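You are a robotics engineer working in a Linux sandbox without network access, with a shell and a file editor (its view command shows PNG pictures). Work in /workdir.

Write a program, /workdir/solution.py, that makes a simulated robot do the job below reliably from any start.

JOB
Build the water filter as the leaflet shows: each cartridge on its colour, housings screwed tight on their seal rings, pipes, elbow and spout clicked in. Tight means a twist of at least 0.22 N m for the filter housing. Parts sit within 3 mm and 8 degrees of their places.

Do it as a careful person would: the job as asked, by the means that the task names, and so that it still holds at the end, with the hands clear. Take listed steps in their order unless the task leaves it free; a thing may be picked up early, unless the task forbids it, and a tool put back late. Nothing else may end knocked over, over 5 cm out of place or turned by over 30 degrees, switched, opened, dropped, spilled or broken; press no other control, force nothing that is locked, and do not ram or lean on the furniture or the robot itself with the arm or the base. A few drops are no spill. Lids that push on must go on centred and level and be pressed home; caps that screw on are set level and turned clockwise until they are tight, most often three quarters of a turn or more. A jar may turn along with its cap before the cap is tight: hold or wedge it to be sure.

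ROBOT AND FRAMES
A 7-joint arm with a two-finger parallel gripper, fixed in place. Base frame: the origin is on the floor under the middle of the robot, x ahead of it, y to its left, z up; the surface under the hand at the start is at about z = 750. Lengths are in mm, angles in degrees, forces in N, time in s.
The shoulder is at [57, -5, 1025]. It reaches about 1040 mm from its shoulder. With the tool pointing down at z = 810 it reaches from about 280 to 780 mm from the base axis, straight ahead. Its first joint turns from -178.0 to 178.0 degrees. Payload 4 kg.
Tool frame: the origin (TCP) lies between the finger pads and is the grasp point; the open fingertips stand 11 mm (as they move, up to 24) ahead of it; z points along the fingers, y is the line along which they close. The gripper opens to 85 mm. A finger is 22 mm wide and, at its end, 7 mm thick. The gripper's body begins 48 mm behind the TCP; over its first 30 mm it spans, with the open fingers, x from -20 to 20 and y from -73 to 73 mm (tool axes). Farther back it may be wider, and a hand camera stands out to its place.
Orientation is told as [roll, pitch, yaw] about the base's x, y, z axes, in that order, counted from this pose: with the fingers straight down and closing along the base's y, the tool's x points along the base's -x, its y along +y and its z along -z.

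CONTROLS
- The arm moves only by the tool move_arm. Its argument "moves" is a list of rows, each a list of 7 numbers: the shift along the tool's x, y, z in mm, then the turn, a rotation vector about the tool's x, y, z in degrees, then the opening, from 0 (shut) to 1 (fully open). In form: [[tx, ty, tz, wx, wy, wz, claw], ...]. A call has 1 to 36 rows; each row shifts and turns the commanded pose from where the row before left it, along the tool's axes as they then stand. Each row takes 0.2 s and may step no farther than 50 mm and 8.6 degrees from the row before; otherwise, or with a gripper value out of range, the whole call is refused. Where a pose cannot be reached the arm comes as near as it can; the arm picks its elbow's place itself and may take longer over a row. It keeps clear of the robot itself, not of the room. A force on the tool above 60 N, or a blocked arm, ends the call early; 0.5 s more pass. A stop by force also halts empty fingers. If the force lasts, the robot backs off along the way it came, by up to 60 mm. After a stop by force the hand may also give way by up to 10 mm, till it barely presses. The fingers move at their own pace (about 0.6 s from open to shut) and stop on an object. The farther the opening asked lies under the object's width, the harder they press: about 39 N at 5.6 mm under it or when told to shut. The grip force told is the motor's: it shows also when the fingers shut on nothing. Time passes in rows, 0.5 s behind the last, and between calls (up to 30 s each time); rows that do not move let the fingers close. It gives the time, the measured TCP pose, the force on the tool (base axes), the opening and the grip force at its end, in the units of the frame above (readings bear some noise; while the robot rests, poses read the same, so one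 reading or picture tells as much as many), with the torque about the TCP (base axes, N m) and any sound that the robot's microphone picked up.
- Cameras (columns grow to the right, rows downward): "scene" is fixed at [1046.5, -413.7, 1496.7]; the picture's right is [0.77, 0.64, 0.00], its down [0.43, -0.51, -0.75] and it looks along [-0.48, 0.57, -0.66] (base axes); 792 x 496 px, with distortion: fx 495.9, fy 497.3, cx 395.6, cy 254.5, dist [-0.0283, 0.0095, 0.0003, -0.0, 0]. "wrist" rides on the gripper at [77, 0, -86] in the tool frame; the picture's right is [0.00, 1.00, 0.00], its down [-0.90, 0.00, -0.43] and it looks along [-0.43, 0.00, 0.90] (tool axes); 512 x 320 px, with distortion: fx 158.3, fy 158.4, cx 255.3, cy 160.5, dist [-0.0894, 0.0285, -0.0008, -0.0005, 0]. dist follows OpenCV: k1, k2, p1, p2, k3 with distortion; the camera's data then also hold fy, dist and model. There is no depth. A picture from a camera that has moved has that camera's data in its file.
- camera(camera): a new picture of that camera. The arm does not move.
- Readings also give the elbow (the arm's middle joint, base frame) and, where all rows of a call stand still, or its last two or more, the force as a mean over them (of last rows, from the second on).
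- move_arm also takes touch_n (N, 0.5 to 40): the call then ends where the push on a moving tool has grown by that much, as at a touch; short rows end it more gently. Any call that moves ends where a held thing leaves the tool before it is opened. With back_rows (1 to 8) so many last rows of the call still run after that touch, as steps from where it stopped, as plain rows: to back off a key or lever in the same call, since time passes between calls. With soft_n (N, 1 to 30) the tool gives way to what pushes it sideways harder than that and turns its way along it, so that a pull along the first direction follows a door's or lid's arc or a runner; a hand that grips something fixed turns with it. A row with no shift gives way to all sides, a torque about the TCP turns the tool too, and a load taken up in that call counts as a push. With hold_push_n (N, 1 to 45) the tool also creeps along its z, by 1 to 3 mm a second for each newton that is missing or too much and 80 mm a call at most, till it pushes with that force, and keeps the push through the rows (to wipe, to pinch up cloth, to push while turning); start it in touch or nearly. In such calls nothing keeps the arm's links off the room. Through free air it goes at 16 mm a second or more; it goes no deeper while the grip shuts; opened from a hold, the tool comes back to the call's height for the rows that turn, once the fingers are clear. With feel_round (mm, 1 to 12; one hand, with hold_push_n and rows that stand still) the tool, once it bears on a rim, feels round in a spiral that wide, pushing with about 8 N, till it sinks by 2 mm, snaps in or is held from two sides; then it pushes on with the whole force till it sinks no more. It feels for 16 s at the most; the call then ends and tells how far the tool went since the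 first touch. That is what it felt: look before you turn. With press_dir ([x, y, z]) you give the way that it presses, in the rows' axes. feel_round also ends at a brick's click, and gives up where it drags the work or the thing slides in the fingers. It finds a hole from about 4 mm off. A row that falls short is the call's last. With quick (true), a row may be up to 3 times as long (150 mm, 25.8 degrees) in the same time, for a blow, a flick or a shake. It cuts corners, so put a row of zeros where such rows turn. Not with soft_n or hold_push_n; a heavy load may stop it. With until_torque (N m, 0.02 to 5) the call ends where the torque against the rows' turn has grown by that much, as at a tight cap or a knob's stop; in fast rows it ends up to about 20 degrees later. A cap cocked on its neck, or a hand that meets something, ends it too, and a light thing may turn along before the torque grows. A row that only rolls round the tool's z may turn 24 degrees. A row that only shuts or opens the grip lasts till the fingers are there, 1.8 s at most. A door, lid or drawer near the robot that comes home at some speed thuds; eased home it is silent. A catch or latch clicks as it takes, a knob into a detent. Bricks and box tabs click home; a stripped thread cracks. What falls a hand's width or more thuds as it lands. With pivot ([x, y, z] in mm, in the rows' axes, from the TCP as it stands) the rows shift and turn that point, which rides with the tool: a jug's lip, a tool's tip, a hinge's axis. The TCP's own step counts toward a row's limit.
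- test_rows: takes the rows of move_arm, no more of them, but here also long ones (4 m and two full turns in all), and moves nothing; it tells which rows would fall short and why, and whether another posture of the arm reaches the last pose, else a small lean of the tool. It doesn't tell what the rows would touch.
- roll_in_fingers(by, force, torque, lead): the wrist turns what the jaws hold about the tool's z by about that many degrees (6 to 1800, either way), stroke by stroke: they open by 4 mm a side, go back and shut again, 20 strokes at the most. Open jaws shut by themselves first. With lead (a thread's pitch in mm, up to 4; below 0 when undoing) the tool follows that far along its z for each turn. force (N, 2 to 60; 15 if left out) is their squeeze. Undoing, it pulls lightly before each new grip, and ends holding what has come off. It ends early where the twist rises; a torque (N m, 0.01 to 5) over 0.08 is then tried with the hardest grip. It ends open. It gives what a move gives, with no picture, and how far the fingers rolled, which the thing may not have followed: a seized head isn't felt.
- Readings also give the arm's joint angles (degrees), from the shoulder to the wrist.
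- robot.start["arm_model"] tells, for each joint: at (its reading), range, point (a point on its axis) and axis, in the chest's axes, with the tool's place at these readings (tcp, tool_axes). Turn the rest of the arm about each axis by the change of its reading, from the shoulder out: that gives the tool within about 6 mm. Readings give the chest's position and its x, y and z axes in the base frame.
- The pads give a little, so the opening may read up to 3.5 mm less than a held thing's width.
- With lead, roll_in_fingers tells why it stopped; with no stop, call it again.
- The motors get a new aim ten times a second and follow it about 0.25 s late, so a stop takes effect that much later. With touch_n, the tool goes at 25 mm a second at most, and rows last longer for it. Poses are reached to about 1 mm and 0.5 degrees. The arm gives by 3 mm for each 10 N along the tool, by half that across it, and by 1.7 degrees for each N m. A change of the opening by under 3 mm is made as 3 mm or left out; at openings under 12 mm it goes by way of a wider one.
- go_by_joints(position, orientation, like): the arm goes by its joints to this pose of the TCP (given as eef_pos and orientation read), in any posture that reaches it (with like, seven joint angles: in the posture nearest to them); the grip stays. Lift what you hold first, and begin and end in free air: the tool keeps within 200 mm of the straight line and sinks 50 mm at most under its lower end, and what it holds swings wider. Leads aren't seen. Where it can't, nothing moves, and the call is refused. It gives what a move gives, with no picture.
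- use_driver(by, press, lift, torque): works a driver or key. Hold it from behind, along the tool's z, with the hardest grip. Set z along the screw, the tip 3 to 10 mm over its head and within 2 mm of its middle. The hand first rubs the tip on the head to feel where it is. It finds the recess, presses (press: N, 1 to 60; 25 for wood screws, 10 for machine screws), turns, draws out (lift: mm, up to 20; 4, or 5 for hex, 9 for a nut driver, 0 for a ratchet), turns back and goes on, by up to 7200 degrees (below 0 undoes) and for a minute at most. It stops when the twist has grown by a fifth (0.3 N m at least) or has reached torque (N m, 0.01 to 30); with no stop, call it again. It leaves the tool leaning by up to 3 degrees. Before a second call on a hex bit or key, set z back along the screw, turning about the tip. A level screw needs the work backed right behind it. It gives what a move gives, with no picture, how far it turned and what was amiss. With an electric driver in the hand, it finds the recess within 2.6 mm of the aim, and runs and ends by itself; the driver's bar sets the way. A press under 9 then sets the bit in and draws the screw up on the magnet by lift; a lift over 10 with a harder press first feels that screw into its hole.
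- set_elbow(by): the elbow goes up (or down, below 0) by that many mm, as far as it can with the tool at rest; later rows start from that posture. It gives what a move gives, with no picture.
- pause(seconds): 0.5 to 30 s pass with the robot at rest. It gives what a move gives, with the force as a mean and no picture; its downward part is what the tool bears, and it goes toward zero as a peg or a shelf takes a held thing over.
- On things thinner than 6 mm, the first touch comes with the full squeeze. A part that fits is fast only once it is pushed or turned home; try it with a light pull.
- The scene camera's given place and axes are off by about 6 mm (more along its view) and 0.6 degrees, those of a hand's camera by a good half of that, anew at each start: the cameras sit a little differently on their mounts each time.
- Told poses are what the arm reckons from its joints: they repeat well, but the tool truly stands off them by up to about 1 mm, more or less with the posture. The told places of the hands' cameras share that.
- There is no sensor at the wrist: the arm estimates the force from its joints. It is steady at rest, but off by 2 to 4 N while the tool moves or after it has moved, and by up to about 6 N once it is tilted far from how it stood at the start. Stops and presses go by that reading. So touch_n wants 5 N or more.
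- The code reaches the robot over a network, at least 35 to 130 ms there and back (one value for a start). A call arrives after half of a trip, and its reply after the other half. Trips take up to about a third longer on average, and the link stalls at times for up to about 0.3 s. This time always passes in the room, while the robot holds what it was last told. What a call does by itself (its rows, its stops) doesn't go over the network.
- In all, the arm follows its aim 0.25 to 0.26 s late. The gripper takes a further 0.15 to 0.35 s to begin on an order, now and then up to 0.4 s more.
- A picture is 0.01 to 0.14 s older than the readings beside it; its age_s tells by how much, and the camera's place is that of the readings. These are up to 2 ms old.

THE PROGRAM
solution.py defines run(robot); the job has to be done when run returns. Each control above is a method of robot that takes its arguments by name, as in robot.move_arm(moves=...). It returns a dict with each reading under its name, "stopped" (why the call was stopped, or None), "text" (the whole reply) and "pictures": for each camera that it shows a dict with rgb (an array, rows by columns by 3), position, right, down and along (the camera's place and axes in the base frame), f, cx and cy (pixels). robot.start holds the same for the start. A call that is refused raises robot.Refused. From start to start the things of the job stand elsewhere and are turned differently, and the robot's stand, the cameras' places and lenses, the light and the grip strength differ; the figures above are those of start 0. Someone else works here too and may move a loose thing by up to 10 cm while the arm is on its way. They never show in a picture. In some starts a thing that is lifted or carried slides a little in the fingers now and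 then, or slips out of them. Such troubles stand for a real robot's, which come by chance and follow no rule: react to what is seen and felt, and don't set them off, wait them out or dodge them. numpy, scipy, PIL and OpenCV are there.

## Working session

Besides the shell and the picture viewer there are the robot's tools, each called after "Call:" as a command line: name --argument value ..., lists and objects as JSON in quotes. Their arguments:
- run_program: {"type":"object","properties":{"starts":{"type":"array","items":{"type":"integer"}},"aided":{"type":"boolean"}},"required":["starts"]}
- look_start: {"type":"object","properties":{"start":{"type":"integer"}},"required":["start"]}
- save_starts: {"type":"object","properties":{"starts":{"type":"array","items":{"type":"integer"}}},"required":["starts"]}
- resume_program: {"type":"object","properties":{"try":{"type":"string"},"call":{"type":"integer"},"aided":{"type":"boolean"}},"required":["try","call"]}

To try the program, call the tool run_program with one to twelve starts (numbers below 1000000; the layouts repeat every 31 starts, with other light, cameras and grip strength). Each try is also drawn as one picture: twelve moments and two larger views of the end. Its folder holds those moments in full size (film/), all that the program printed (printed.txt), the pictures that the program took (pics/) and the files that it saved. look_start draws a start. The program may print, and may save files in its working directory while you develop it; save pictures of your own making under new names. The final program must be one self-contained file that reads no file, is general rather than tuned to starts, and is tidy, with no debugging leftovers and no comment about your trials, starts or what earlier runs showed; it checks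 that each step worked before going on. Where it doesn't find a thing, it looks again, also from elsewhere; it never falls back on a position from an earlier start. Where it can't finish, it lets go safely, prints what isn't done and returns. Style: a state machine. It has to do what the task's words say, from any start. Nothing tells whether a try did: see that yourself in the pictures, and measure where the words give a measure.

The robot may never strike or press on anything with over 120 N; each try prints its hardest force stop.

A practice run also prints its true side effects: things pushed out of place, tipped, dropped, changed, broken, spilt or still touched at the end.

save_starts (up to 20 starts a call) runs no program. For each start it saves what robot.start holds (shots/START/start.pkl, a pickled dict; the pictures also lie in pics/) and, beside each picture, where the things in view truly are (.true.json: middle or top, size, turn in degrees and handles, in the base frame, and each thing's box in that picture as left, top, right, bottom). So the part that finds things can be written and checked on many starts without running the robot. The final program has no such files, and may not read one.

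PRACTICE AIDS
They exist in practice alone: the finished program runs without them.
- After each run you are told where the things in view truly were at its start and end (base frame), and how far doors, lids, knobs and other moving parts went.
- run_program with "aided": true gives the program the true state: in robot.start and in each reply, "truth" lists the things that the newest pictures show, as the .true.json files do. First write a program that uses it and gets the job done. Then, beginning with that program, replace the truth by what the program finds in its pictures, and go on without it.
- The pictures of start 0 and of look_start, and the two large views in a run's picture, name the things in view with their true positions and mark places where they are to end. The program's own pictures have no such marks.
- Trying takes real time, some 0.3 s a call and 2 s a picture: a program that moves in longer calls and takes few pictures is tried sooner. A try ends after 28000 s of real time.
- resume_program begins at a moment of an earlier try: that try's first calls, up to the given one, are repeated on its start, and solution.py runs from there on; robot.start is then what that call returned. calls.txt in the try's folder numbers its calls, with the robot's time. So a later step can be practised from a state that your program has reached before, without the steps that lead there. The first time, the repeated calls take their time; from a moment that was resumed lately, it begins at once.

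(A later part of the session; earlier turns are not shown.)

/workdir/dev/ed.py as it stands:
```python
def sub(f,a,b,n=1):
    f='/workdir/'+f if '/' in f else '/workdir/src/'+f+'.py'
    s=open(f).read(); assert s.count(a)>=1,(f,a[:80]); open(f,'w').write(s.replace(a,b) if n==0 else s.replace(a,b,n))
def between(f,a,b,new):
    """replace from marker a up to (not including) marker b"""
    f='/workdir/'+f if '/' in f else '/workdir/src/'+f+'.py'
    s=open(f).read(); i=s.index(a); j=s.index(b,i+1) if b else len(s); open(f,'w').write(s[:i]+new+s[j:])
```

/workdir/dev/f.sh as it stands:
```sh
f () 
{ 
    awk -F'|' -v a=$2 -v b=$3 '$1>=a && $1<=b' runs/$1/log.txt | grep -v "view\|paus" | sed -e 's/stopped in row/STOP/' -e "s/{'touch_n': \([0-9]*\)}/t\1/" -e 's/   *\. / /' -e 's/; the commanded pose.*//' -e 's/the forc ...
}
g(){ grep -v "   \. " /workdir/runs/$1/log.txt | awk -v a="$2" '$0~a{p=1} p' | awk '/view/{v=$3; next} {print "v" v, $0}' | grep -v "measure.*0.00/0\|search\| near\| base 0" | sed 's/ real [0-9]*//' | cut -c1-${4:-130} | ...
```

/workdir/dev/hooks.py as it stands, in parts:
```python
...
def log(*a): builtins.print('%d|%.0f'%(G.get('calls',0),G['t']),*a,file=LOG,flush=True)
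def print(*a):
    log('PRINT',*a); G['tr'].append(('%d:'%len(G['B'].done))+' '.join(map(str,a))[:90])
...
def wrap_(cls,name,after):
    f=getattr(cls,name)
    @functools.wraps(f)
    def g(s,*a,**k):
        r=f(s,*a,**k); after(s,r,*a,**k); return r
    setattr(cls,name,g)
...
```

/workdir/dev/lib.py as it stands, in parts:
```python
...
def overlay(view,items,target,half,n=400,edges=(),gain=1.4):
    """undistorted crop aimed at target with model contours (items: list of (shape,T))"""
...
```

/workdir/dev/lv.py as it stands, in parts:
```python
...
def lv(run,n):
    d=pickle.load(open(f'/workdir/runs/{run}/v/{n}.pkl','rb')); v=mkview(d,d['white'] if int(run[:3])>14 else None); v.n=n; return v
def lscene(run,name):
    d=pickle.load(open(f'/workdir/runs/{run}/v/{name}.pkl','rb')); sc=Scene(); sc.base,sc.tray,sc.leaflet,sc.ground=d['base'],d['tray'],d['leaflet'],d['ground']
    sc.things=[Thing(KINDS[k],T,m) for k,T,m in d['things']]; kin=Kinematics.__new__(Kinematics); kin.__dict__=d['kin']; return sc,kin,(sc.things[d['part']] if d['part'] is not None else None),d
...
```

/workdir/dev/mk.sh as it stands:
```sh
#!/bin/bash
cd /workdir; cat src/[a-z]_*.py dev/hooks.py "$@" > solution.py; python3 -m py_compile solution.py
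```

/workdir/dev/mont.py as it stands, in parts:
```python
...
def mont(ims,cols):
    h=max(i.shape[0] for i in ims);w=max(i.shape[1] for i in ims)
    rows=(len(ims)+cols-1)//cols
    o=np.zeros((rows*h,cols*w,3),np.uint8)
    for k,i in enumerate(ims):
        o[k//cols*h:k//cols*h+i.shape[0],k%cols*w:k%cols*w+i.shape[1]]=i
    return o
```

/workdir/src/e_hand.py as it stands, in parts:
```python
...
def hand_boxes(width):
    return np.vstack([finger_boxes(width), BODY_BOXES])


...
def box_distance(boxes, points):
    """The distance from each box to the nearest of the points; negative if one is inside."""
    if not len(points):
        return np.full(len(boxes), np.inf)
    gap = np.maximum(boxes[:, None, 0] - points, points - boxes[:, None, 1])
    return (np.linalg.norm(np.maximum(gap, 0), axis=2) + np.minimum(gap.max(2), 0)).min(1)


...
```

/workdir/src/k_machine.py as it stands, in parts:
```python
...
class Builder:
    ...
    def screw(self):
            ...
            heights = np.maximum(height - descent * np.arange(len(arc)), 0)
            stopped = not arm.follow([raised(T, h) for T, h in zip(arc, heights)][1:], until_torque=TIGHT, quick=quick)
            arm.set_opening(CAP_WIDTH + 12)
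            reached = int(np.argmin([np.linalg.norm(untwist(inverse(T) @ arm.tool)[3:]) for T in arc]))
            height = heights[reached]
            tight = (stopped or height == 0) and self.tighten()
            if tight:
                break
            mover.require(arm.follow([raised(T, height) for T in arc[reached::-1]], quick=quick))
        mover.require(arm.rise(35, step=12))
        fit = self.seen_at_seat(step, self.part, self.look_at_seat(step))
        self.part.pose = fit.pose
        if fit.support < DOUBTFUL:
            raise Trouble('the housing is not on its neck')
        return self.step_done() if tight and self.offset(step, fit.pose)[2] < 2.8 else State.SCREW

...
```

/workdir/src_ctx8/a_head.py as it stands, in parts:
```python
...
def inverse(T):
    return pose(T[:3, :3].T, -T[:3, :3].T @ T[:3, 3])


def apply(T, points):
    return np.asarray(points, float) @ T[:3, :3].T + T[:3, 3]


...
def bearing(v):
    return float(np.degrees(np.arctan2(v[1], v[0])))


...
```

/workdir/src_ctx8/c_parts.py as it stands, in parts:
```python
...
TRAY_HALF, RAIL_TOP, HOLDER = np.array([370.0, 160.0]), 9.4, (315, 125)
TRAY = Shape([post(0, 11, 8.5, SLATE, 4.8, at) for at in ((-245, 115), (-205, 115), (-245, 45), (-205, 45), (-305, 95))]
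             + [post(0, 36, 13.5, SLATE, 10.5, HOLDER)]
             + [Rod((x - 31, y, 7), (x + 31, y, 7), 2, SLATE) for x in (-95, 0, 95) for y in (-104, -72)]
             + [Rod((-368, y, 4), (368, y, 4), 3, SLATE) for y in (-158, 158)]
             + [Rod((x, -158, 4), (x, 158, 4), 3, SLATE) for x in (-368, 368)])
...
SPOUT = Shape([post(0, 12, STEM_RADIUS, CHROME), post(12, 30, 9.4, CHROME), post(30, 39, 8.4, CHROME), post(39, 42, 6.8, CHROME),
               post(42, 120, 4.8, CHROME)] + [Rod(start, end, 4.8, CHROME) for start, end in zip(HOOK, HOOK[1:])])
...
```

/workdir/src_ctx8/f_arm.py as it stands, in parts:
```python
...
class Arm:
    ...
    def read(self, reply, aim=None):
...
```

```bash
cd /workdir; python3 - <<'E'
exec(open('/workdir/dev/ed.py').read())
sub('k_machine',"for T in arc[reached::-1]], quick=quick))","for T in arc[reached::-1]], rest=1, quick=quick))")
E
cat > dev/v2.py <<'E'
wrap_(Builder,'tighten',lambda s,r:log(' tight',r))
def hook(s):
    if G['t']>3200: return True
G['hook']=hook
E
dev/mk.sh dev/v2.py
```

```text
(no output)
```

Call:
run_program --starts '[125,132,140,150,127,133,141,145]'

```text
start 125: the program ran to its end; ended at 1677 s after 1153 calls; force stops 1, the hardest at 60 N; side effects: none; picture: runs/023_start125/film.png
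truly, at the start (base frame, mm): filter base middle [658.0, 359.0, 781.0], turned 133.0 degrees; seal ring middle [423.0, 366.0, 766.0], turned -47.0 degrees; sediment cartridge middle [443.0, 665.0, 805.0], turned 174.0 degrees; seal ring middle [488.0, 297.0, 766.0], turned -47.0 degrees; carbon cartridge middle [360.0, 470.0, 805.0], turned 25.0 degrees; seal ring middle [553.0, 228.0, 766.0], turned -47.0 degrees; mineral cartridge middle [239.0, 522.0, 805.0], turned 74.0 degrees; filter housing middle [902.0, 332.0, 813.0], turned -168.0 degrees; filter housing middle [781.0, 154.0, 818.0], turned -27.0 degrees; filter housing middle [667.0, 122.0, 818.0], turned 179.0 degrees; link pipe middle [502.0, 521.0, 773.0], turned -40.0 degrees; link pipe middle [330.0, 663.0, 771.0], turned 3.0 degrees; inlet elbow middle [350.0, 400.0, 763.0], turned 125.0 degrees; filter spout middle [855.0, 238.0, 763.0], turned 5.0 degrees
truly, at the end (base frame, mm): filter base middle [657.0, 359.0, 781.0], turned 133.0 degrees; seal ring middle [641.0, 344.0, 793.0], turned -61.0 degrees; sediment cartridge middle [699.0, 281.0, 841.0], turned 144.0 degrees; seal ring middle [584.0, 406.0, 793.0], turned -67.0 degrees; carbon cartridge middle [641.0, 344.0, 841.0], turned 0.0 degrees; seal ring middle [699.0, 282.0, 793.0], turned -113.0 degrees; mineral cartridge middle [585.0, 407.0, 841.0], turned 46.0 degrees; filter housing middle [584.0, 407.0, 859.0], turned -175.0 degrees; filter housing middle [641.0, 344.0, 859.0], turned -22.0 degrees; filter housing middle [699.0, 281.0, 859.0], turned -164.0 degrees; link pipe middle [717.0, 356.0, 812.0], turned -47.0 degrees; link pipe middle [659.0, 419.0, 812.0], turned -47.0 degrees; inlet elbow middle [784.0, 282.0,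 811.0], turned 131.0 degrees; filter spout middle [616.0, 500.0, 865.0], turned 132.0 degrees; filter kit tray middle [552.0, 357.0, 770.0], turned -47.0 degrees; filter leaflet middle [772.0, 608.0, 883.0], turned -38.0 degrees
done 13 t=1676 real=2484 12:PICK: a move ended early: stopped in row 1: the force on the tool passed its limit at 60 N | 12:PICK: a move ended early: stopped in row 3: the force on the tool changed by as much as wa | 12:PICK: a move ended early: stopped in row 2: the force on the tool changed by as much as wa | 13:The water filter is built.

start 132: the program ran to its end; ended at 1500 s after 998 calls; force stops 0; side effects: none; picture: runs/023_start132/film.png
truly, at the start (base frame, mm): filter base middle [639.0, 299.0, 781.0], turned -45.0 degrees; seal ring middle [467.0, 262.0, 766.0], turned -45.0 degrees; sediment cartridge middle [402.0, 310.0, 805.0], turned -78.0 degrees; seal ring middle [534.0, 194.0, 766.0], turned -45.0 degrees; carbon cartridge middle [408.0, 408.0, 805.0], turned 20.0 degrees; seal ring middle [601.0, 127.0, 766.0], turned -45.0 degrees; mineral cartridge middle [298.0, 424.0, 805.0], turned -3.0 degrees; filter housing middle [821.0, 134.0, 818.0], turned 43.0 degrees; filter housing middle [771.0, 1.0, 818.0], turned -74.0 degrees; filter housing middle [699.0, 41.0, 818.0], turned -45.0 degrees; link pipe middle [485.0, 518.0, 775.0], turned 160.0 degrees; link pipe middle [279.0, 330.0, 771.0], turned -145.0 degrees; inlet elbow middle [350.0, 489.0, 763.0], turned 130.0 degrees; filter spout middle [620.0, 51.0, 766.0], turned -135.0 degrees; filter kit tray middle [596.0, 257.0, 770.0], turned -45.0 degrees
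truly, at the end (base frame, mm): filter base middle [638.0, 299.0, 781.0], turned -45.0 degrees; seal ring middle [713.0, 254.0, 793.0], turned -106.0 degrees; sediment cartridge middle [594.0, 374.0, 841.0], turned -86.0 degrees; seal ring middle [593.0, 374.0, 793.0], turned -58.0 degrees; carbon cartridge middle [654.0, 315.0, 841.0], turned 6.0 degrees; seal ring middle [653.0, 314.0, 793.0], turned -54.0 degrees; mineral cartridge middle [714.0, 254.0, 841.0], turned -39.0 degrees; filter housing middle [713.0, 254.0, 859.0], turned 43.0 degrees; filter housing middle [653.0, 314.0, 859.0], turned -53.0 degrees; filter housing middle [593.0, 375.0, 859.0], turned -26.0 degrees; link pipe middle [578.0, 299.0, 812.0], turned 135.0 degrees; link pipe middle [638.0, 239.0, 812.0], turned 135.0 degrees; inlet elbow middle [508.0, 370.0, 812.0], turned -46.0 degrees; filter spout middle [685.0, 159.0, 865.0], turned -45.0 degrees; filter kit tray middle [596.0, 257.0, 770.0], turned -45.0 degrees; filter leaflet middle [818.0, 489.0, 883.0], turned -38.0 degrees
done 13 t=1499 real=2253 13:The water filter is built.

start 140: the program ran to its end; ended at 2426 s after 1607 calls; force stops 0; side effects: none; picture: runs/023_start140/film.png
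truly, at the start (base frame, mm): filter base middle [639.0, 299.0, 781.0], turned -45.0 degrees; seal ring middle [467.0, 262.0, 766.0], turned -45.0 degrees; sediment cartridge middle [445.0, 344.0, 805.0], turned 47.0 degrees; seal ring middle [534.0, 194.0, 766.0], turned -45.0 degrees; carbon cartridge middle [406.0, 485.0, 805.0], turned 131.0 degrees; seal ring middle [601.0, 127.0, 766.0], turned -45.0 degrees; mineral cartridge middle [359.0, 323.0, 805.0], turned 130.0 degrees; filter housing middle [796.0, 132.0, 818.0], turned 165.0 degrees; filter housing middle [735.0, -54.0, 818.0], turned 30.0 degrees; filter housing middle [709.0, 66.0, 818.0], turned -112.0 degrees; link pipe middle [571.0, 588.0, 768.0], turned 3.0 degrees; link pipe middle [264.0, 350.0, 771.0], turned 41.0 degrees; inlet elbow middle [364.0, 569.0, 765.0], turned 93.0 degrees; filter spout middle [899.0, 76.0, 763.0], turned -102.0 degrees; filter kit tray middle [596.0, 257.0, 770.0], turned -45.0 degrees
truly, at the end (base frame, mm): filter base middle [637.0, 298.0, 781.0], turned -45.0 degrees; seal ring middle [653.0, 313.0, 793.0], turned -62.0 degrees; sediment cartridge middle [593.0, 373.0, 841.0], turned 34.0 degrees; seal ring middle [593.0, 374.0, 793.0], turned 38.0 degrees; carbon cartridge middle [653.0, 313.0, 841.0], turned 109.0 degrees; seal ring middle [713.0, 252.0, 793.0], turned -118.0 degrees; mineral cartridge middle [712.0, 252.0, 841.0], turned 96.0 degrees; filter housing middle [713.0, 253.0, 859.0], turned 145.0 degrees; filter housing middle [653.0, 313.0, 859.0], turned 62.0 degrees; filter housing middle [593.0, 373.0, 859.0], turned -90.0 degrees; link pipe middle [637.0, 238.0, 811.0], turned -45.0 degrees; link pipe middle [577.0, 298.0,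 812.0], turned -45.0 degrees; inlet elbow middle [507.0, 369.0, 812.0], turned -46.0 degrees; filter spout middle [684.0, 159.0, 865.0], turned -45.0 degrees; filter kit tray middle [596.0, 256.0, 770.0], turned -45.0 degrees; filter leaflet middle [820.0, 450.0, 883.0], turned -45.0 degrees
done 13 t=2425 real=4038 3:CARRY: the seal ring slipped out of the fingers | 12:CARRY: the part sits too badly in the fingers | 12:RECOVER: the spout slipped out of the fingers | 12:CARRY: the part sits too badly in the fingers | 12:CARRY: the part sits too badly in the fingers | 12:CHECK: the spout is not in its seat | 12:SEAT: the spout does not go into its seat | 13:The water filter is built.

start 150: the program ran to its end; ended at 1505 s after 990 calls; force stops 0; side effects: none; picture: runs/023_start150/film.png
truly, at the start (base frame, mm): filter base middle [462.0, 334.0, 781.0], turned -45.0 degrees; seal ring middle [290.0, 297.0, 766.0], turned -45.0 degrees; sediment cartridge middle [193.0, 445.0, 805.0], turned 27.0 degrees; seal ring middle [357.0, 230.0, 766.0], turned -45.0 degrees; carbon cartridge middle [256.0, 465.0, 805.0], turned 140.0 degrees; seal ring middle [424.0, 163.0, 766.0], turned -45.0 degrees; mineral cartridge middle [211.0, 530.0, 805.0], turned 63.0 degrees; filter housing middle [660.0, 169.0, 818.0], turned 43.0 degrees; filter housing middle [581.0, 25.0, 818.0], turned -129.0 degrees; filter housing middle [535.0, 117.0, 818.0], turned -77.0 degrees; link pipe middle [320.0, 520.0, 773.0], turned 162.0 degrees; link pipe middle [115.0, 515.0, 765.0], turned 116.0 degrees; inlet elbow middle [132.0, 406.0, 763.0], turned -165.0 degrees; filter spout middle [754.0, 89.0, 769.0], turned 125.0 degrees; filter kit tray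 middle [419.0, 292.0, 770.0], turned -45.0 degrees; filter leaflet middle [666.0, 500.0, 883.0], turned -42.0 degrees
truly, at the end (base frame, mm): filter base middle [462.0, 335.0, 781.0], turned -45.0 degrees; seal ring middle [478.0, 350.0, 793.0], turned -64.0 degrees; sediment cartridge middle [419.0, 411.0, 841.0], turned 4.0 degrees; seal ring middle [418.0, 411.0, 793.0], turned -31.0 degrees; carbon cartridge middle [479.0, 352.0, 841.0], turned 115.0 degrees; seal ring middle [538.0, 291.0, 793.0], turned -56.0 degrees; mineral cartridge middle [538.0, 291.0, 841.0], turned 14.0 degrees; filter housing middle [538.0, 291.0, 859.0], turned 29.0 degrees; filter housing middle [418.0, 411.0, 859.0], turned -86.0 degrees; filter housing middle [478.0, 351.0, 859.0], turned -55.0 degrees; link pipe middle [403.0, 336.0, 812.0], turned 135.0 degrees; link pipe middle [463.0, 276.0, 812.0], turned -45.0 degrees; inlet elbow middle [332.0, 407.0, 811.0], turned -46.0 degrees; filter spout middle [510.0, 197.0, 865.0], turned -45.0 degrees; filter kit tray middle [419.0, 292.0, 770.0], turned -45.0 degrees; filter leaflet middle [666.0, 500.0, 883.0], turned -42.0 degrees
done 13 t=1504 real=2215 13:The water filter is built.

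start 127: the program ran to its end; ended at 1505 s after 938 calls; force stops 0; side effects: filter spout is still touched; picture: runs/023_start127/film.png
truly, at the start (base frame, mm): filter base middle [643.0, 210.0, 781.0], turned -44.0 degrees; seal ring middle [472.0, 170.0, 766.0], turned -44.0 degrees; sediment cartridge middle [434.0, 416.0, 805.0], turned -81.0 degrees; seal ring middle [540.0, 104.0, 766.0], turned -44.0 degrees; carbon cartridge middle [432.0, 303.0, 805.0], turned -31.0 degrees; seal ring middle [608.0, 38.0, 766.0], turned -44.0 degrees; mineral cartridge middle [341.0, 324.0, 805.0], turned 66.0 degrees; filter housing middle [810.0, 84.0, 818.0], turned -102.0 degrees; filter housing middle [834.0, -45.0, 818.0], turned -44.0 degrees; filter housing middle [755.0, -75.0, 818.0], turned 115.0 degrees; link pipe middle [588.0, 534.0, 768.0], turned -174.0 degrees; link pipe middle [443.0, 559.0, 764.0], turned 133.0 degrees; inlet elbow middle [396.0, 164.0, 765.0], turned 119.0 degrees; filter spout middle [856.0, 13.0, 763.0], turned -13.0 degrees; filter kit tray middle [601.0, 167.0, 770.0], turned -44.0 degrees
truly, at the end (base frame, mm): filter base middle [644.0, 211.0, 781.0], turned -44.0 degrees; seal ring middle [721.0, 167.0, 793.0], turned -68.0 degrees; sediment cartridge middle [600.0, 286.0, 841.0], turned -107.0 degrees; seal ring middle [659.0, 227.0, 793.0], turned -63.0 degrees; carbon cartridge middle [660.0, 227.0, 841.0], turned -58.0 degrees; seal ring middle [599.0, 286.0, 793.0], turned -54.0 degrees; mineral cartridge middle [720.0, 167.0, 841.0], turned 39.0 degrees; filter housing middle [720.0, 167.0, 859.0], turned -99.0 degrees; filter housing middle [660.0, 226.0, 859.0], turned -31.0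 degrees; filter housing middle [599.0, 286.0, 859.0], turned 142.0 degrees; link pipe middle [585.0, 210.0, 811.0], turned 136.0 degrees; link pipe middle [645.0, 151.0, 811.0], turned -44.0 degrees; inlet elbow middle [513.0, 281.0, 812.0], turned -46.0 degrees; filter spout middle [835.0, 11.0, 854.0], turned 161.0 degrees; filter leaflet middle [865.0, 315.0, 883.0], turned -46.0 degrees; filter kit tray middle [602.0, 167.0, 770.0], turned -44.0 degrees
done 12 t=1504 real=2258 12:CARRY: the part sits too badly in the fingers | 12:CARRY: the part sits too badly in the fingers | 12:RECOVER: a move ended early: out of reach | 12:RECOVER: a move ended early: out of reach | 12:RECOVER: a move ended early: out of reach | 12:RECOVER: a move ended early: out of reach | 12:RECOVER: a move ended early: out of reach | 12:RECOVER: a move ended early: out of reach | 12:RECOVER: a move ended early: out of reach | 12:Not done: spout | 12:GIVE_UP: a move ended early: out of reach

start 133: the program ran to its end; ended at 1396 s after 906 calls; force stops 0; side effects: none; picture: runs/023_start133/film.png
truly, at the start (base frame, mm): filter base middle [639.0, 228.0, 781.0], turned -45.0 degrees; seal ring middle [467.0, 191.0, 766.0], turned -45.0 degrees; sediment cartridge middle [360.0, 302.0, 805.0], turned -139.0 degrees; seal ring middle [534.0, 124.0, 766.0], turned -45.0 degrees; carbon cartridge middle [330.0, 408.0, 805.0], turned 49.0 degrees; seal ring middle [601.0, 57.0, 766.0], turned -45.0 degrees; mineral cartridge middle [280.0, 354.0, 805.0], turned 82.0 degrees; filter housing middle [822.0, 94.0, 818.0], turned -45.0 degrees; filter housing middle [746.0, 35.0, 818.0], turned 163.0 degrees; filter housing middle [735.0, -93.0, 818.0],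 turned -122.0 degrees; link pipe middle [526.0, 485.0, 771.0], turned 101.0 degrees; link pipe middle [482.0, 531.0, 771.0], turned 59.0 degrees; inlet elbow middle [412.0, 332.0, 763.0], turned -132.0 degrees; filter spout middle [899.0, -60.0, 762.0], turned 89.0 degrees; filter kit tray middle [596.0, 186.0, 770.0], turned -45.0 degrees
truly, at the end (base frame, mm): filter base middle [640.0, 229.0, 781.0], turned -45.0 degrees; seal ring middle [715.0, 184.0, 793.0], turned -70.0 degrees; sediment cartridge middle [597.0, 304.0, 841.0], turned -150.0 degrees; seal ring middle [655.0, 244.0, 793.0], turned -58.0 degrees; carbon cartridge middle [657.0, 244.0, 841.0], turned 2.0 degrees; seal ring middle [595.0, 304.0, 793.0], turned -65.0 degrees; mineral cartridge middle [716.0, 183.0, 841.0], turned 48.0 degrees; filter housing middle [716.0, 184.0, 859.0], turned -45.0 degrees; filter housing middle [596.0, 304.0, 859.0], turned -170.0 degrees; filter housing middle [656.0, 244.0, 859.0], turned -101.0 degrees; link pipe middle [581.0, 229.0, 811.0], turned 135.0 degrees; link pipe middle [641.0, 169.0, 811.0], turned -45.0 degrees; inlet elbow middle [510.0, 300.0, 811.0], turned -45.0 degrees; filter spout middle [688.0, 90.0, 865.0], turned -46.0 degrees; filter kit tray middle [597.0, 186.0, 770.0], turned -45.0 degrees; filter leaflet middle [848.0, 369.0, 883.0], turned -37.0 degrees
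done 13 t=1395 real=2165 13:The water filter is built.

start 141: the program ran to its end; ended at 1247 s after 859 calls; force stops 0; side effects: none; picture: runs/023_start141/film.png
truly, at the start (base frame, mm): filter base middle [639.0, 228.0, 781.0], turned -45.0 degrees; seal ring middle [467.0, 191.0, 766.0], turned -45.0 degrees; sediment cartridge middle [384.0, 278.0, 805.0], turned -45.0 degrees; seal ring middle [534.0, 124.0, 766.0], turned -45.0 degrees; carbon cartridge middle [302.0, 336.0, 805.0], turned 170.0 degrees; seal ring middle [601.0, 57.0, 766.0], turned -45.0 degrees; mineral cartridge middle [415.0, 330.0, 805.0], turned 50.0 degrees; filter housing middle [822.0, 94.0, 818.0], turned -45.0 degrees; filter housing middle [780.0, 5.0, 818.0], turned 141.0 degrees; filter housing middle [728.0, -96.0, 818.0], turned 51.0 degrees; link pipe middle [505.0, 474.0, 773.0], turned -40.0 degrees; link pipe middle [368.0, 178.0, 771.0], turned 61.0 degrees; inlet elbow middle [332.0, 454.0, 763.0], turned 167.0 degrees; filter spout middle [904.0, -10.0, 762.0], turned -91.0 degrees; filter kit tray middle [596.0, 186.0, 770.0], turned -45.0 degrees
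truly, at the end (base frame, mm): filter base middle [638.0, 228.0, 781.0], turned -45.0 degrees; seal ring middle [653.0, 244.0, 793.0], turned -57.0 degrees; sediment cartridge middle [593.0, 303.0, 841.0], turned -53.0 degrees; carbon cartridge middle [654.0, 244.0, 841.0], turned 129.0 degrees; seal ring middle [594.0, 304.0, 793.0], turned -61.0 degrees; mineral cartridge middle [713.0, 182.0, 841.0], turned 25.0 degrees; filter housing middle [713.0, 183.0, 859.0], turned -47.0 degrees; filter housing middle [653.0, 243.0, 859.0], turned 152.0 degrees; filter housing middle [593.0, 303.0, 859.0], turned 82.0 degrees; link pipe middle [578.0, 228.0, 811.0], turned -45.0 degrees; link pipe middle [638.0, 168.0, 811.0], turned 135.0 degrees; inlet elbow middle [508.0, 299.0, 812.0], turned -46.0 degrees; filter spout middle [684.0, 89.0, 865.0], turned -47.0 degrees; filter kit tray middle [596.0, 186.0, 770.0], turned -45.0 degrees; filter leaflet middle [833.0, 389.0, 883.0], turned -55.0 degrees
done 13 t=1246 real=2010 13:The water filter is built.

start 145: the program ran to its end; ended at 2255 s after 1529 calls; force stops 0; side effects: none; picture: runs/023_start145/film.png
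truly, at the start (base frame, mm): filter base middle [568.0, 370.0, 781.0], turned -45.0 degrees; seal ring middle [396.0, 332.0, 766.0], turned -45.0 degrees; sediment cartridge middle [376.0, 468.0, 805.0], turned 124.0 degrees; seal ring middle [463.0, 265.0, 766.0], turned -45.0 degrees; carbon cartridge middle [415.0, 613.0, 805.0], turned -36.0 degrees; seal ring middle [530.0, 198.0, 766.0], turned -45.0 degrees; mineral cartridge middle [267.0, 498.0, 805.0], turned 53.0 degrees; filter housing middle [764.0, 260.0, 818.0], turned 69.0 degrees; filter housing middle [752.0, 95.0, 818.0], turned -101.0 degrees; filter housing middle [633.0, 132.0, 818.0], turned 9.0 degrees; link pipe middle [398.0, 535.0, 774.0], turned -65.0 degrees; link pipe middle [329.0, 341.0, 773.0], turned -144.0 degrees; inlet elbow middle [298.0, 382.0, 763.0], turned -39.0 degrees; filter spout middle [863.0, 117.0, 762.0], turned 84.0 degrees
truly, at the end (base frame, mm): filter base middle [567.0, 369.0, 781.0], turned -45.0 degrees; seal ring middle [521.0, 444.0, 793.0], turned -16.0 degrees; sediment cartridge middle [523.0, 444.0, 841.0], turned 113.0 degrees; seal ring middle [582.0, 385.0, 793.0], turned -63.0 degrees; carbon cartridge middle [582.0, 385.0, 841.0], turned 141.0 degrees; seal ring middle [642.0, 324.0, 793.0], turned -51.0 degrees; mineral cartridge middle [643.0, 324.0, 841.0], turned 1.0 degrees; filter housing middle [643.0, 325.0, 859.0], turned 74.0 degrees; filter housing middle [582.0, 384.0, 859.0], turned -82.0 degrees; filter housing middle [522.0, 444.0, 859.0], turned 28.0 degrees; link pipe middle [567.0, 309.0, 812.0], turned -45.0 degrees; link pipe middle [507.0, 369.0, 811.0], turned 135.0 degrees; inlet elbow middle [436.0, 439.0, 811.0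], turned -45.0 degrees; filter spout middle [614.0, 230.0, 865.0], turned -45.0 degrees; filter kit tray middle [525.0, 327.0, 770.0], turned -45.0 degrees; filter leaflet middle [714.0, 580.0, 883.0], turned -39.0 degrees
done 13 t=2254 real=3773 7:SEAT: the carbon cartridge does not go into its seat | 7:SEAT: the carbon cartridge does not go into its seat | 7:PICK: the carbon cartridge slipped out of the fingers | 7:SEAT: the carbon cartridge does not go into its seat | 13:The water filter is built.
```

```bash
cd /workdir; . dev/f.sh; g 023_start127 "NEXT_STEP 12" 45 150; echo; g 023_start125 "NEXT_STEP 12" 50 150
```

```text
v 813|1280 NEXT_STEP 12 spout
v 813|1280 LOCATE 12 spout
v135 820|1288  measure spout 0.76/322 moved [-0.1 0.7 2.3] at [859.0 12.6 764.6] up [-1.0, 0.05, -0.05]
v135 820|1288 PLAN 12 spout
v135 820|1288  plan spout seat yaw 74 cost 6.6 w18 gc0.6 lean 32>59 r 889>697
v135 820|1288 PICK 12 spout
v136 826|1306  measure spout 0.70/480 moved [-0.2 -0.3 0.5] at [858.8 12.2 765.2] up [-1.0, 0.03, -0.05]
v136 831|1314 CARRY 12 spout
v138 836|1319  inhand 0.53/87 loose 0.73 again 0.66 0.78 SLID [-5.2 0.4 1.0 -0.9 9.2 -0.4]
v138 836|1319 PRINT CARRY: the part sits too badly in the fingers
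v138 836|1319 RECOVER 12 spout
v138 840|1329 SET_DOWN 12 spout
v139 842|1330  inhand 0.62/90 loose 0.66   [-0.0 0.0 -0.0 0.0 0.0 0.0]
v139 851|1342 SURVEY 12 spout
v149 883|1380 NEXT_STEP 12 spout
v149 883|1380 LOCATE 12 spout
v151 890|1387  measure spout 0.76/320 moved [-0.2 0.1 -0.9] at [862.3 12.1 765.6] up [-1.0, 0.02, -0.06]
v151 890|1387 PLAN 12 spout
v151 890|1387  plan spout seat yaw 74 cost 6.6 w18 gc0.6 lean 33>59 r 892>696
v151 890|1387 PICK 12 spout
v152 896|1405  measure spout 0.64/481 moved [-0.6 -0.3 0.1] at [861.6 11.8 765.7] up [-1.0, -0.01, -0.07]
v152 901|1412 CARRY 12 spout
v154 906|1417  inhand 0.55/86 loose 0.79 again 0.60 0.74 SLID [-4.8 0.2 -1.7 -0.6 17.5 -0.1]
v154 906|1417 PRINT CARRY: the part sits too badly in the fingers
v154 906|1417 RECOVER 12 spout
v154 910|1428 PRINT RECOVER: a move ended early: out of reach
v154 910|1428 RECOVER 12 spout
v154 914|1438 PRINT RECOVER: a move ended early: out of reach
v154 914|1438 RECOVER 12 spout
v154 918|1448 PRINT RECOVER: a move ended early: out of reach
v154 918|1448 RECOVER 12 spout
v154 922|1459 PRINT RECOVER: a move ended early: out of reach
v154 922|1459 RECOVER 12 spout
v154 926|1470 PRINT RECOVER: a move ended early: out of reach
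v154 926|1470 RECOVER 12 spout
v154 930|1482 PRINT RECOVER: a move ended early: out of reach
v154 930|1482 RECOVER 12 spout
v154 934|1494 PRINT RECOVER: a move ended early: out of reach
v154 934|1494 GIVE_UP 12 spout
v154 934|1494 PRINT Not done: spout
v154 934|1494 RECOVER 12 spout
v154 938|1505 PRINT GIVE_UP: a move ended early: out of reach

v 866|1227 NEXT_STEP 12 spout
v 866|1227 LOCATE 12 spout
v138 873|1234  measure spout 0.81/295 moved [-0.1 0.5 -1.3] at [854.7 239.1 761.6] up [-0.96, 0.25, 0.12]
v138 873|1234 PLAN 12 spout
v138 873|1234  plan spout park cost 20.1 w10 gc5.9 lean 29>29 r 891>670
v138 873|1234 PICK 12 spout
v139 879|1252  measure spout 0.78/462 moved [-0.2 -0.1 0.2] at [854.5 239.0 761.7] up [-0.96, 0.24, 0.11]
v139 880|1253 PRINT PICK: a move ended early: stopped in row 1: the force on the tool passed its limit at 60 N (the readings are from after the stop);
v139 880|1253 RECOVER 12 spout
v139 881|1254 SURVEY 12 spout
v149 913|1292 NEXT_STEP 12 spout
v149 913|1292 LOCATE 12 spout
v151 920|1300  measure spout 0.78/295 moved [-0.7 0.4 -0.6] at [854.7 238.8 761.6] up [-0.97, 0.23, 0.11]
v151 920|1300 PLAN 12 spout
v151 920|1300  plan spout park cost 20.6 w10 gc5.9 lean 28>28 r 892>645
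v151 920|1300 PICK 12 spout
v152 926|1322  measure spout 0.70/440 moved [-0.9 0.8 3.1] at [853.8 239.6 764.7] up [-0.97, 0.21, 0.09]
v152 928|1324 PRINT PICK: a move ended early: stopped in row 3: the force on the tool changed by as much as was asked; the commanded pose now lies on 
v152 928|1324 RECOVER 12 spout
v152 929|1326 SURVEY 12 spout
v162 962|1368 NEXT_STEP 12 spout
v162 962|1368 LOCATE 12 spout
v164 969|1376  measure spout 0.81/294 moved [-0.3 0.1 -1.1] at [854.7 239.1 761.2] up [-0.97, 0.22, 0.12]
v164 969|1376 PLAN 12 spout
v164 969|1376  plan spout park cost 22.6 w14 gc7.0 lean 52>52 r 906>647
v164 969|1376 PICK 12 spout
v165 975|1396  measure spout 0.79/430 moved [-0.1 -0.0 0.3] at [854.6 239.1 761.5] up [-0.98, 0.2, 0.09]
v165 977|1398 PRINT PICK: a move ended early: stopped in row 2: the force on the tool changed by as much as was asked; the commanded pose now lies on 
v165 977|1398 RECOVER 12 spout
v165 978|1400 SURVEY 12 spout
v175 1010|1435 NEXT_STEP 12 spout
v175 1010|1435 LOCATE 12 spout
v177 1017|1443  measure spout 0.81/298 moved [-0.0 0.6 -2.7] at [854.6 239.5 761.6] up [-0.96, 0.26, 0.12]
v177 1017|1443 PLAN 12 spout
v177 1017|1443  plan spout park cost 23.0 w10 gc5.9 lean 59>59 r 885>643
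v177 1017|1443 PICK 12 spout
v178 1023|1467  measure spout 0.79/462 moved [0.4 -0.5 0.5] at [855.0 239.0 762.1] up [-0.98, 0.2, 0.07]
v178 1028|1474 CARRY 12 spout
v179 1030|1476  inhand 0.83/141    [-1.2 0.1 -0.9 -1.6 -0.1 1.8]
v179 1033|1492 SET_DOWN 12 spout
v180 1035|1493  inhand 0.83/138    [0.7 0.4 0.1 -0.6 0.1 -0.3]
v180 1045|1504 LOCATE 12 spout
v182 1053|1515  measure spout 0.70/322 moved [1.8 -0.4 0.1] at [201.3 684.8 757.4] up [-1.0, 0.0, -0.04]
v182 1053|1515 PLAN 12 spout
v182 1053|1515  plan spout seat yaw -135 cost 7.7 w18 gc1.1 lean 32>59 r 758>754
v182 1053|1515 PICK 12 spout
v183 1059|1534  measure spout 0.67/483 moved [-0.2 -0.3 -0.0] at [201.1 684.5 757.4] up [-1.0, 0.0, -0.04]
v183 1064|1542 CARRY 12 spout
v184 1066|1543  inhand 0.68/87 loose 0.78   [-1.5 0.3 -1.0 -0.7 -0.0 -0.3]
v184 1069|1554 SEAT 12 spout
```

```bash
cd /workdir; . dev/f.sh; f 023_start125 879 881 170; f 023_start125 926 929 150;  f 023_start125 975 978 150; python3 - <<'E'
exec(open('/workdir/dev/lv.py').read().split("if __name__")[0])
import inspect
print(open('/workdir/dev/lv.py').read())
E
python3 dev/lv.py 3 023_start125:139:f 023_start125:152:f 023_start125:165:f
```

```text
879  measure spout 0.78/462 moved [-0.2 -0.1 0.2] at [854.5 239.0 761.7] up [-0.96, 0.24, 0.11]
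879  near 0.78/168 [-0.2 -0.1 0.2]
880 move 1  p [865.3 167.8 804.1] F [0.6 1.2 -0.1] Mz -0.02 w 19.9 STOP 1: the force on the tool passed its limit at 60 N (the readings are from after the stop)
880 PRINT PICK: a move ended early: STOP 1: the force on the tool passed its limit at 60 N (the readings are from after the stop)
880 RECOVER 12 spout real 1941
881 move 3  p [854.9 161.6 826.5] F [0.9 -0.7 -1.1] Mz 0.12 w 19.9   
881 SURVEY 12 spout real 1942
926  measure spout 0.70/440 moved [-0.9 0.8 3.1] at [853.8 239.6 764.7] up [-0.97, 0.21, 0.09]
926  near 0.61/129 [0.0 0.3 0.2]
927 move 1  p [870.0 169.4 805.8] F [0.9 -1.9 2.2] Mz 0.17 w 19.6   
928 move 4 t9 p [870.4 169.7 806.3] F [1.3 -1.2 1.8] Mz 0.00 w 19.6 STOP 3: touch
928 PRINT PICK: a move ended early: STOP 3: touch
928 RECOVER 12 spout real 2018
929 move 3  p [858.3 165.0 826.9] F [1.8 -0.4 -0.6] Mz 0.12 w 19.9   
929 SURVEY 12 spout real 2020
975  measure spout 0.79/430 moved [-0.1 -0.0 0.3] at [854.6 239.1 761.5] up [-0.98, 0.2, 0.09]
975  near 0.76/132 [-0.1 0.1 0.1]
976 move 1  p [886.0 168.3 795.7] F [1.6 -2.0 -1.3] Mz 0.24 w 23.5   
977 move 3 t9 p [888.1 170.3 793.2] F [3.0 -1.6 -1.5] Mz 0.20 w 23.2 STOP 2: touch
977 PRINT PICK: a move ended early: STOP 2: touch
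977 RECOVER 12 spout real 2096
978 move 3  p [877.5 153.4 808.7] F [0.7 0.4 -1.3] Mz 0.20 w 23.5   
978 SURVEY 12 spout real 2098
exec(open('/workdir/dev/lib.py').read())
def lv(run,n):
    d=pickle.load(open(f'/workdir/runs/{run}/v/{n}.pkl','rb')); v=mkview(d,d['white'] if int(run[:3])>14 else None); v.n=n; return v
def lscene(run,name):
    d=pickle.load(open(f'/workdir/runs/{run}/v/{name}.pkl','rb')); sc=Scene(); sc.base,sc.tray,sc.leaflet,sc.ground=d['base'],d['tray'],d['leaflet'],d['ground']
    sc.things=[Thing(KINDS[k],T,m) for k,T,m in d['things']]; kin=Kinematics.__new__(Kinematics); kin.__dict__=d['kin']; return sc,kin,(sc.things[d['part']] if d['part'] is not None else None),d
if __name__=='__main__' and len(sys.argv)>2 and sys.argv[1].isdigit():
    # lv.py cols run:n[:half[:x,y,z]] ...   crop round the step's part with its believed pose
    ims=[]
    for a in sys.argv[2:]:
        r,n,*k=a.split(':'); v=lv(r,n); d=v.d
        if k and k[0]=='f': im=cv2.convertScaleAbs(v.rgb[:,:,::-1],alpha=1.3)
        else:
            if 'load' in d: sh,T=KINDS[d['load'][0]].shape,v.tool@d['load'][1]
            else: kk,T=d['things'][d['part'] or 0]; sh=KINDS[kk].shape
            c=apply(T,sh.middle) if len(k)<2 else np.array(k[1].split(','),float)
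            im=overlay(v,[(sh,T)] if len(k)<2 else [],c,float(k[0]) if k else sh.reach*1.6,n=330,gain=1.2)
        cv2.putText(im,a[4:],(5,15),0,0.45,(0,0,255),1); ims.append(im)
    cv2.imwrite('/workdir/dev/z.png',mont(ims,int(sys.argv[1])))
```

View /workdir/dev/z.png

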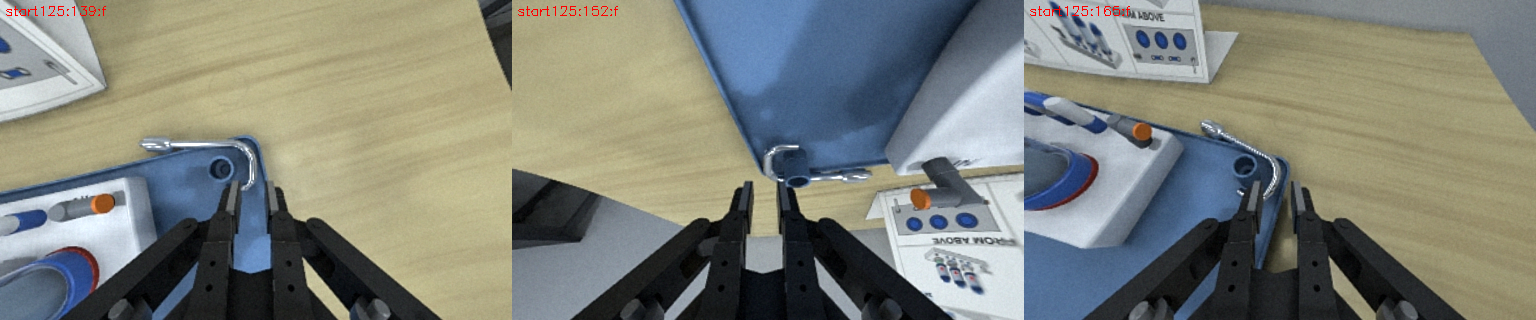

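```bash
cd /workdir; python3 - <<'E'
exec(open('/workdir/dev/lv.py').read().split("if __name__")[0])
run='023_start125'
sc,kin,part,d=lscene(run,'plan138')
print('tray',sc.tray[:3,3],bearing(sc.tray[:3,0]),'holder',apply(sc.tray,(*HOLDER,0)))
ims=[]
for n in (139,152,165):
    v=lv(run,n); ims.append(overlay(v,[(TRAY,sc.tray),(SPOUT,part.pose)],apply(sc.tray,(*HOLDER,15)),80,n=500,gain=1.2))
cv2.imwrite('dev/z.png',mont(ims,3))
for n,p in ((139,(865.3,167.8,804.1)),(152,(870.4,169.7,806.3)),(165,(888.1,170.3,793.2))):
    v=lv(run,n); T=v.tool.copy(); print('standoff',T[:3,3].round(1),end=' '); T[:3,3]=p
    print(box_distance(hand_boxes(20),apply(inverse(T)@sc.tray,TRAY.skin)).round(1))
E
```

```text
tray [551.15 357.67 754.7 ] -46.50000000000002 holder [858.66 215.22 754.7 ]
standoff [856.2 162.7 828.2] [ 16.1  13.4  21.2   8.5  33.3  16.4  44.   25.2  47.9  31.8  63.5  49.6  74.1 105.8 140.4 111.3 122.9 160.2  89.6]
standoff [856.6 162.6 827.2] [ 14.3  18.3   9.3  23.7  16.3  35.7  24.8  46.7  31.3  50.9  49.1  66.7  73.6 109.4 145.8  68.9  99.8 128.1 109.2]
standoff [871.5 147.4 816.7] [  9.9  14.5  16.8  12.5  22.7  17.3  30.6  23.4  32.2  26.8  43.2  37.5  50.6  58.3  79.6 106.5 117.5 142.5  38.1]
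```

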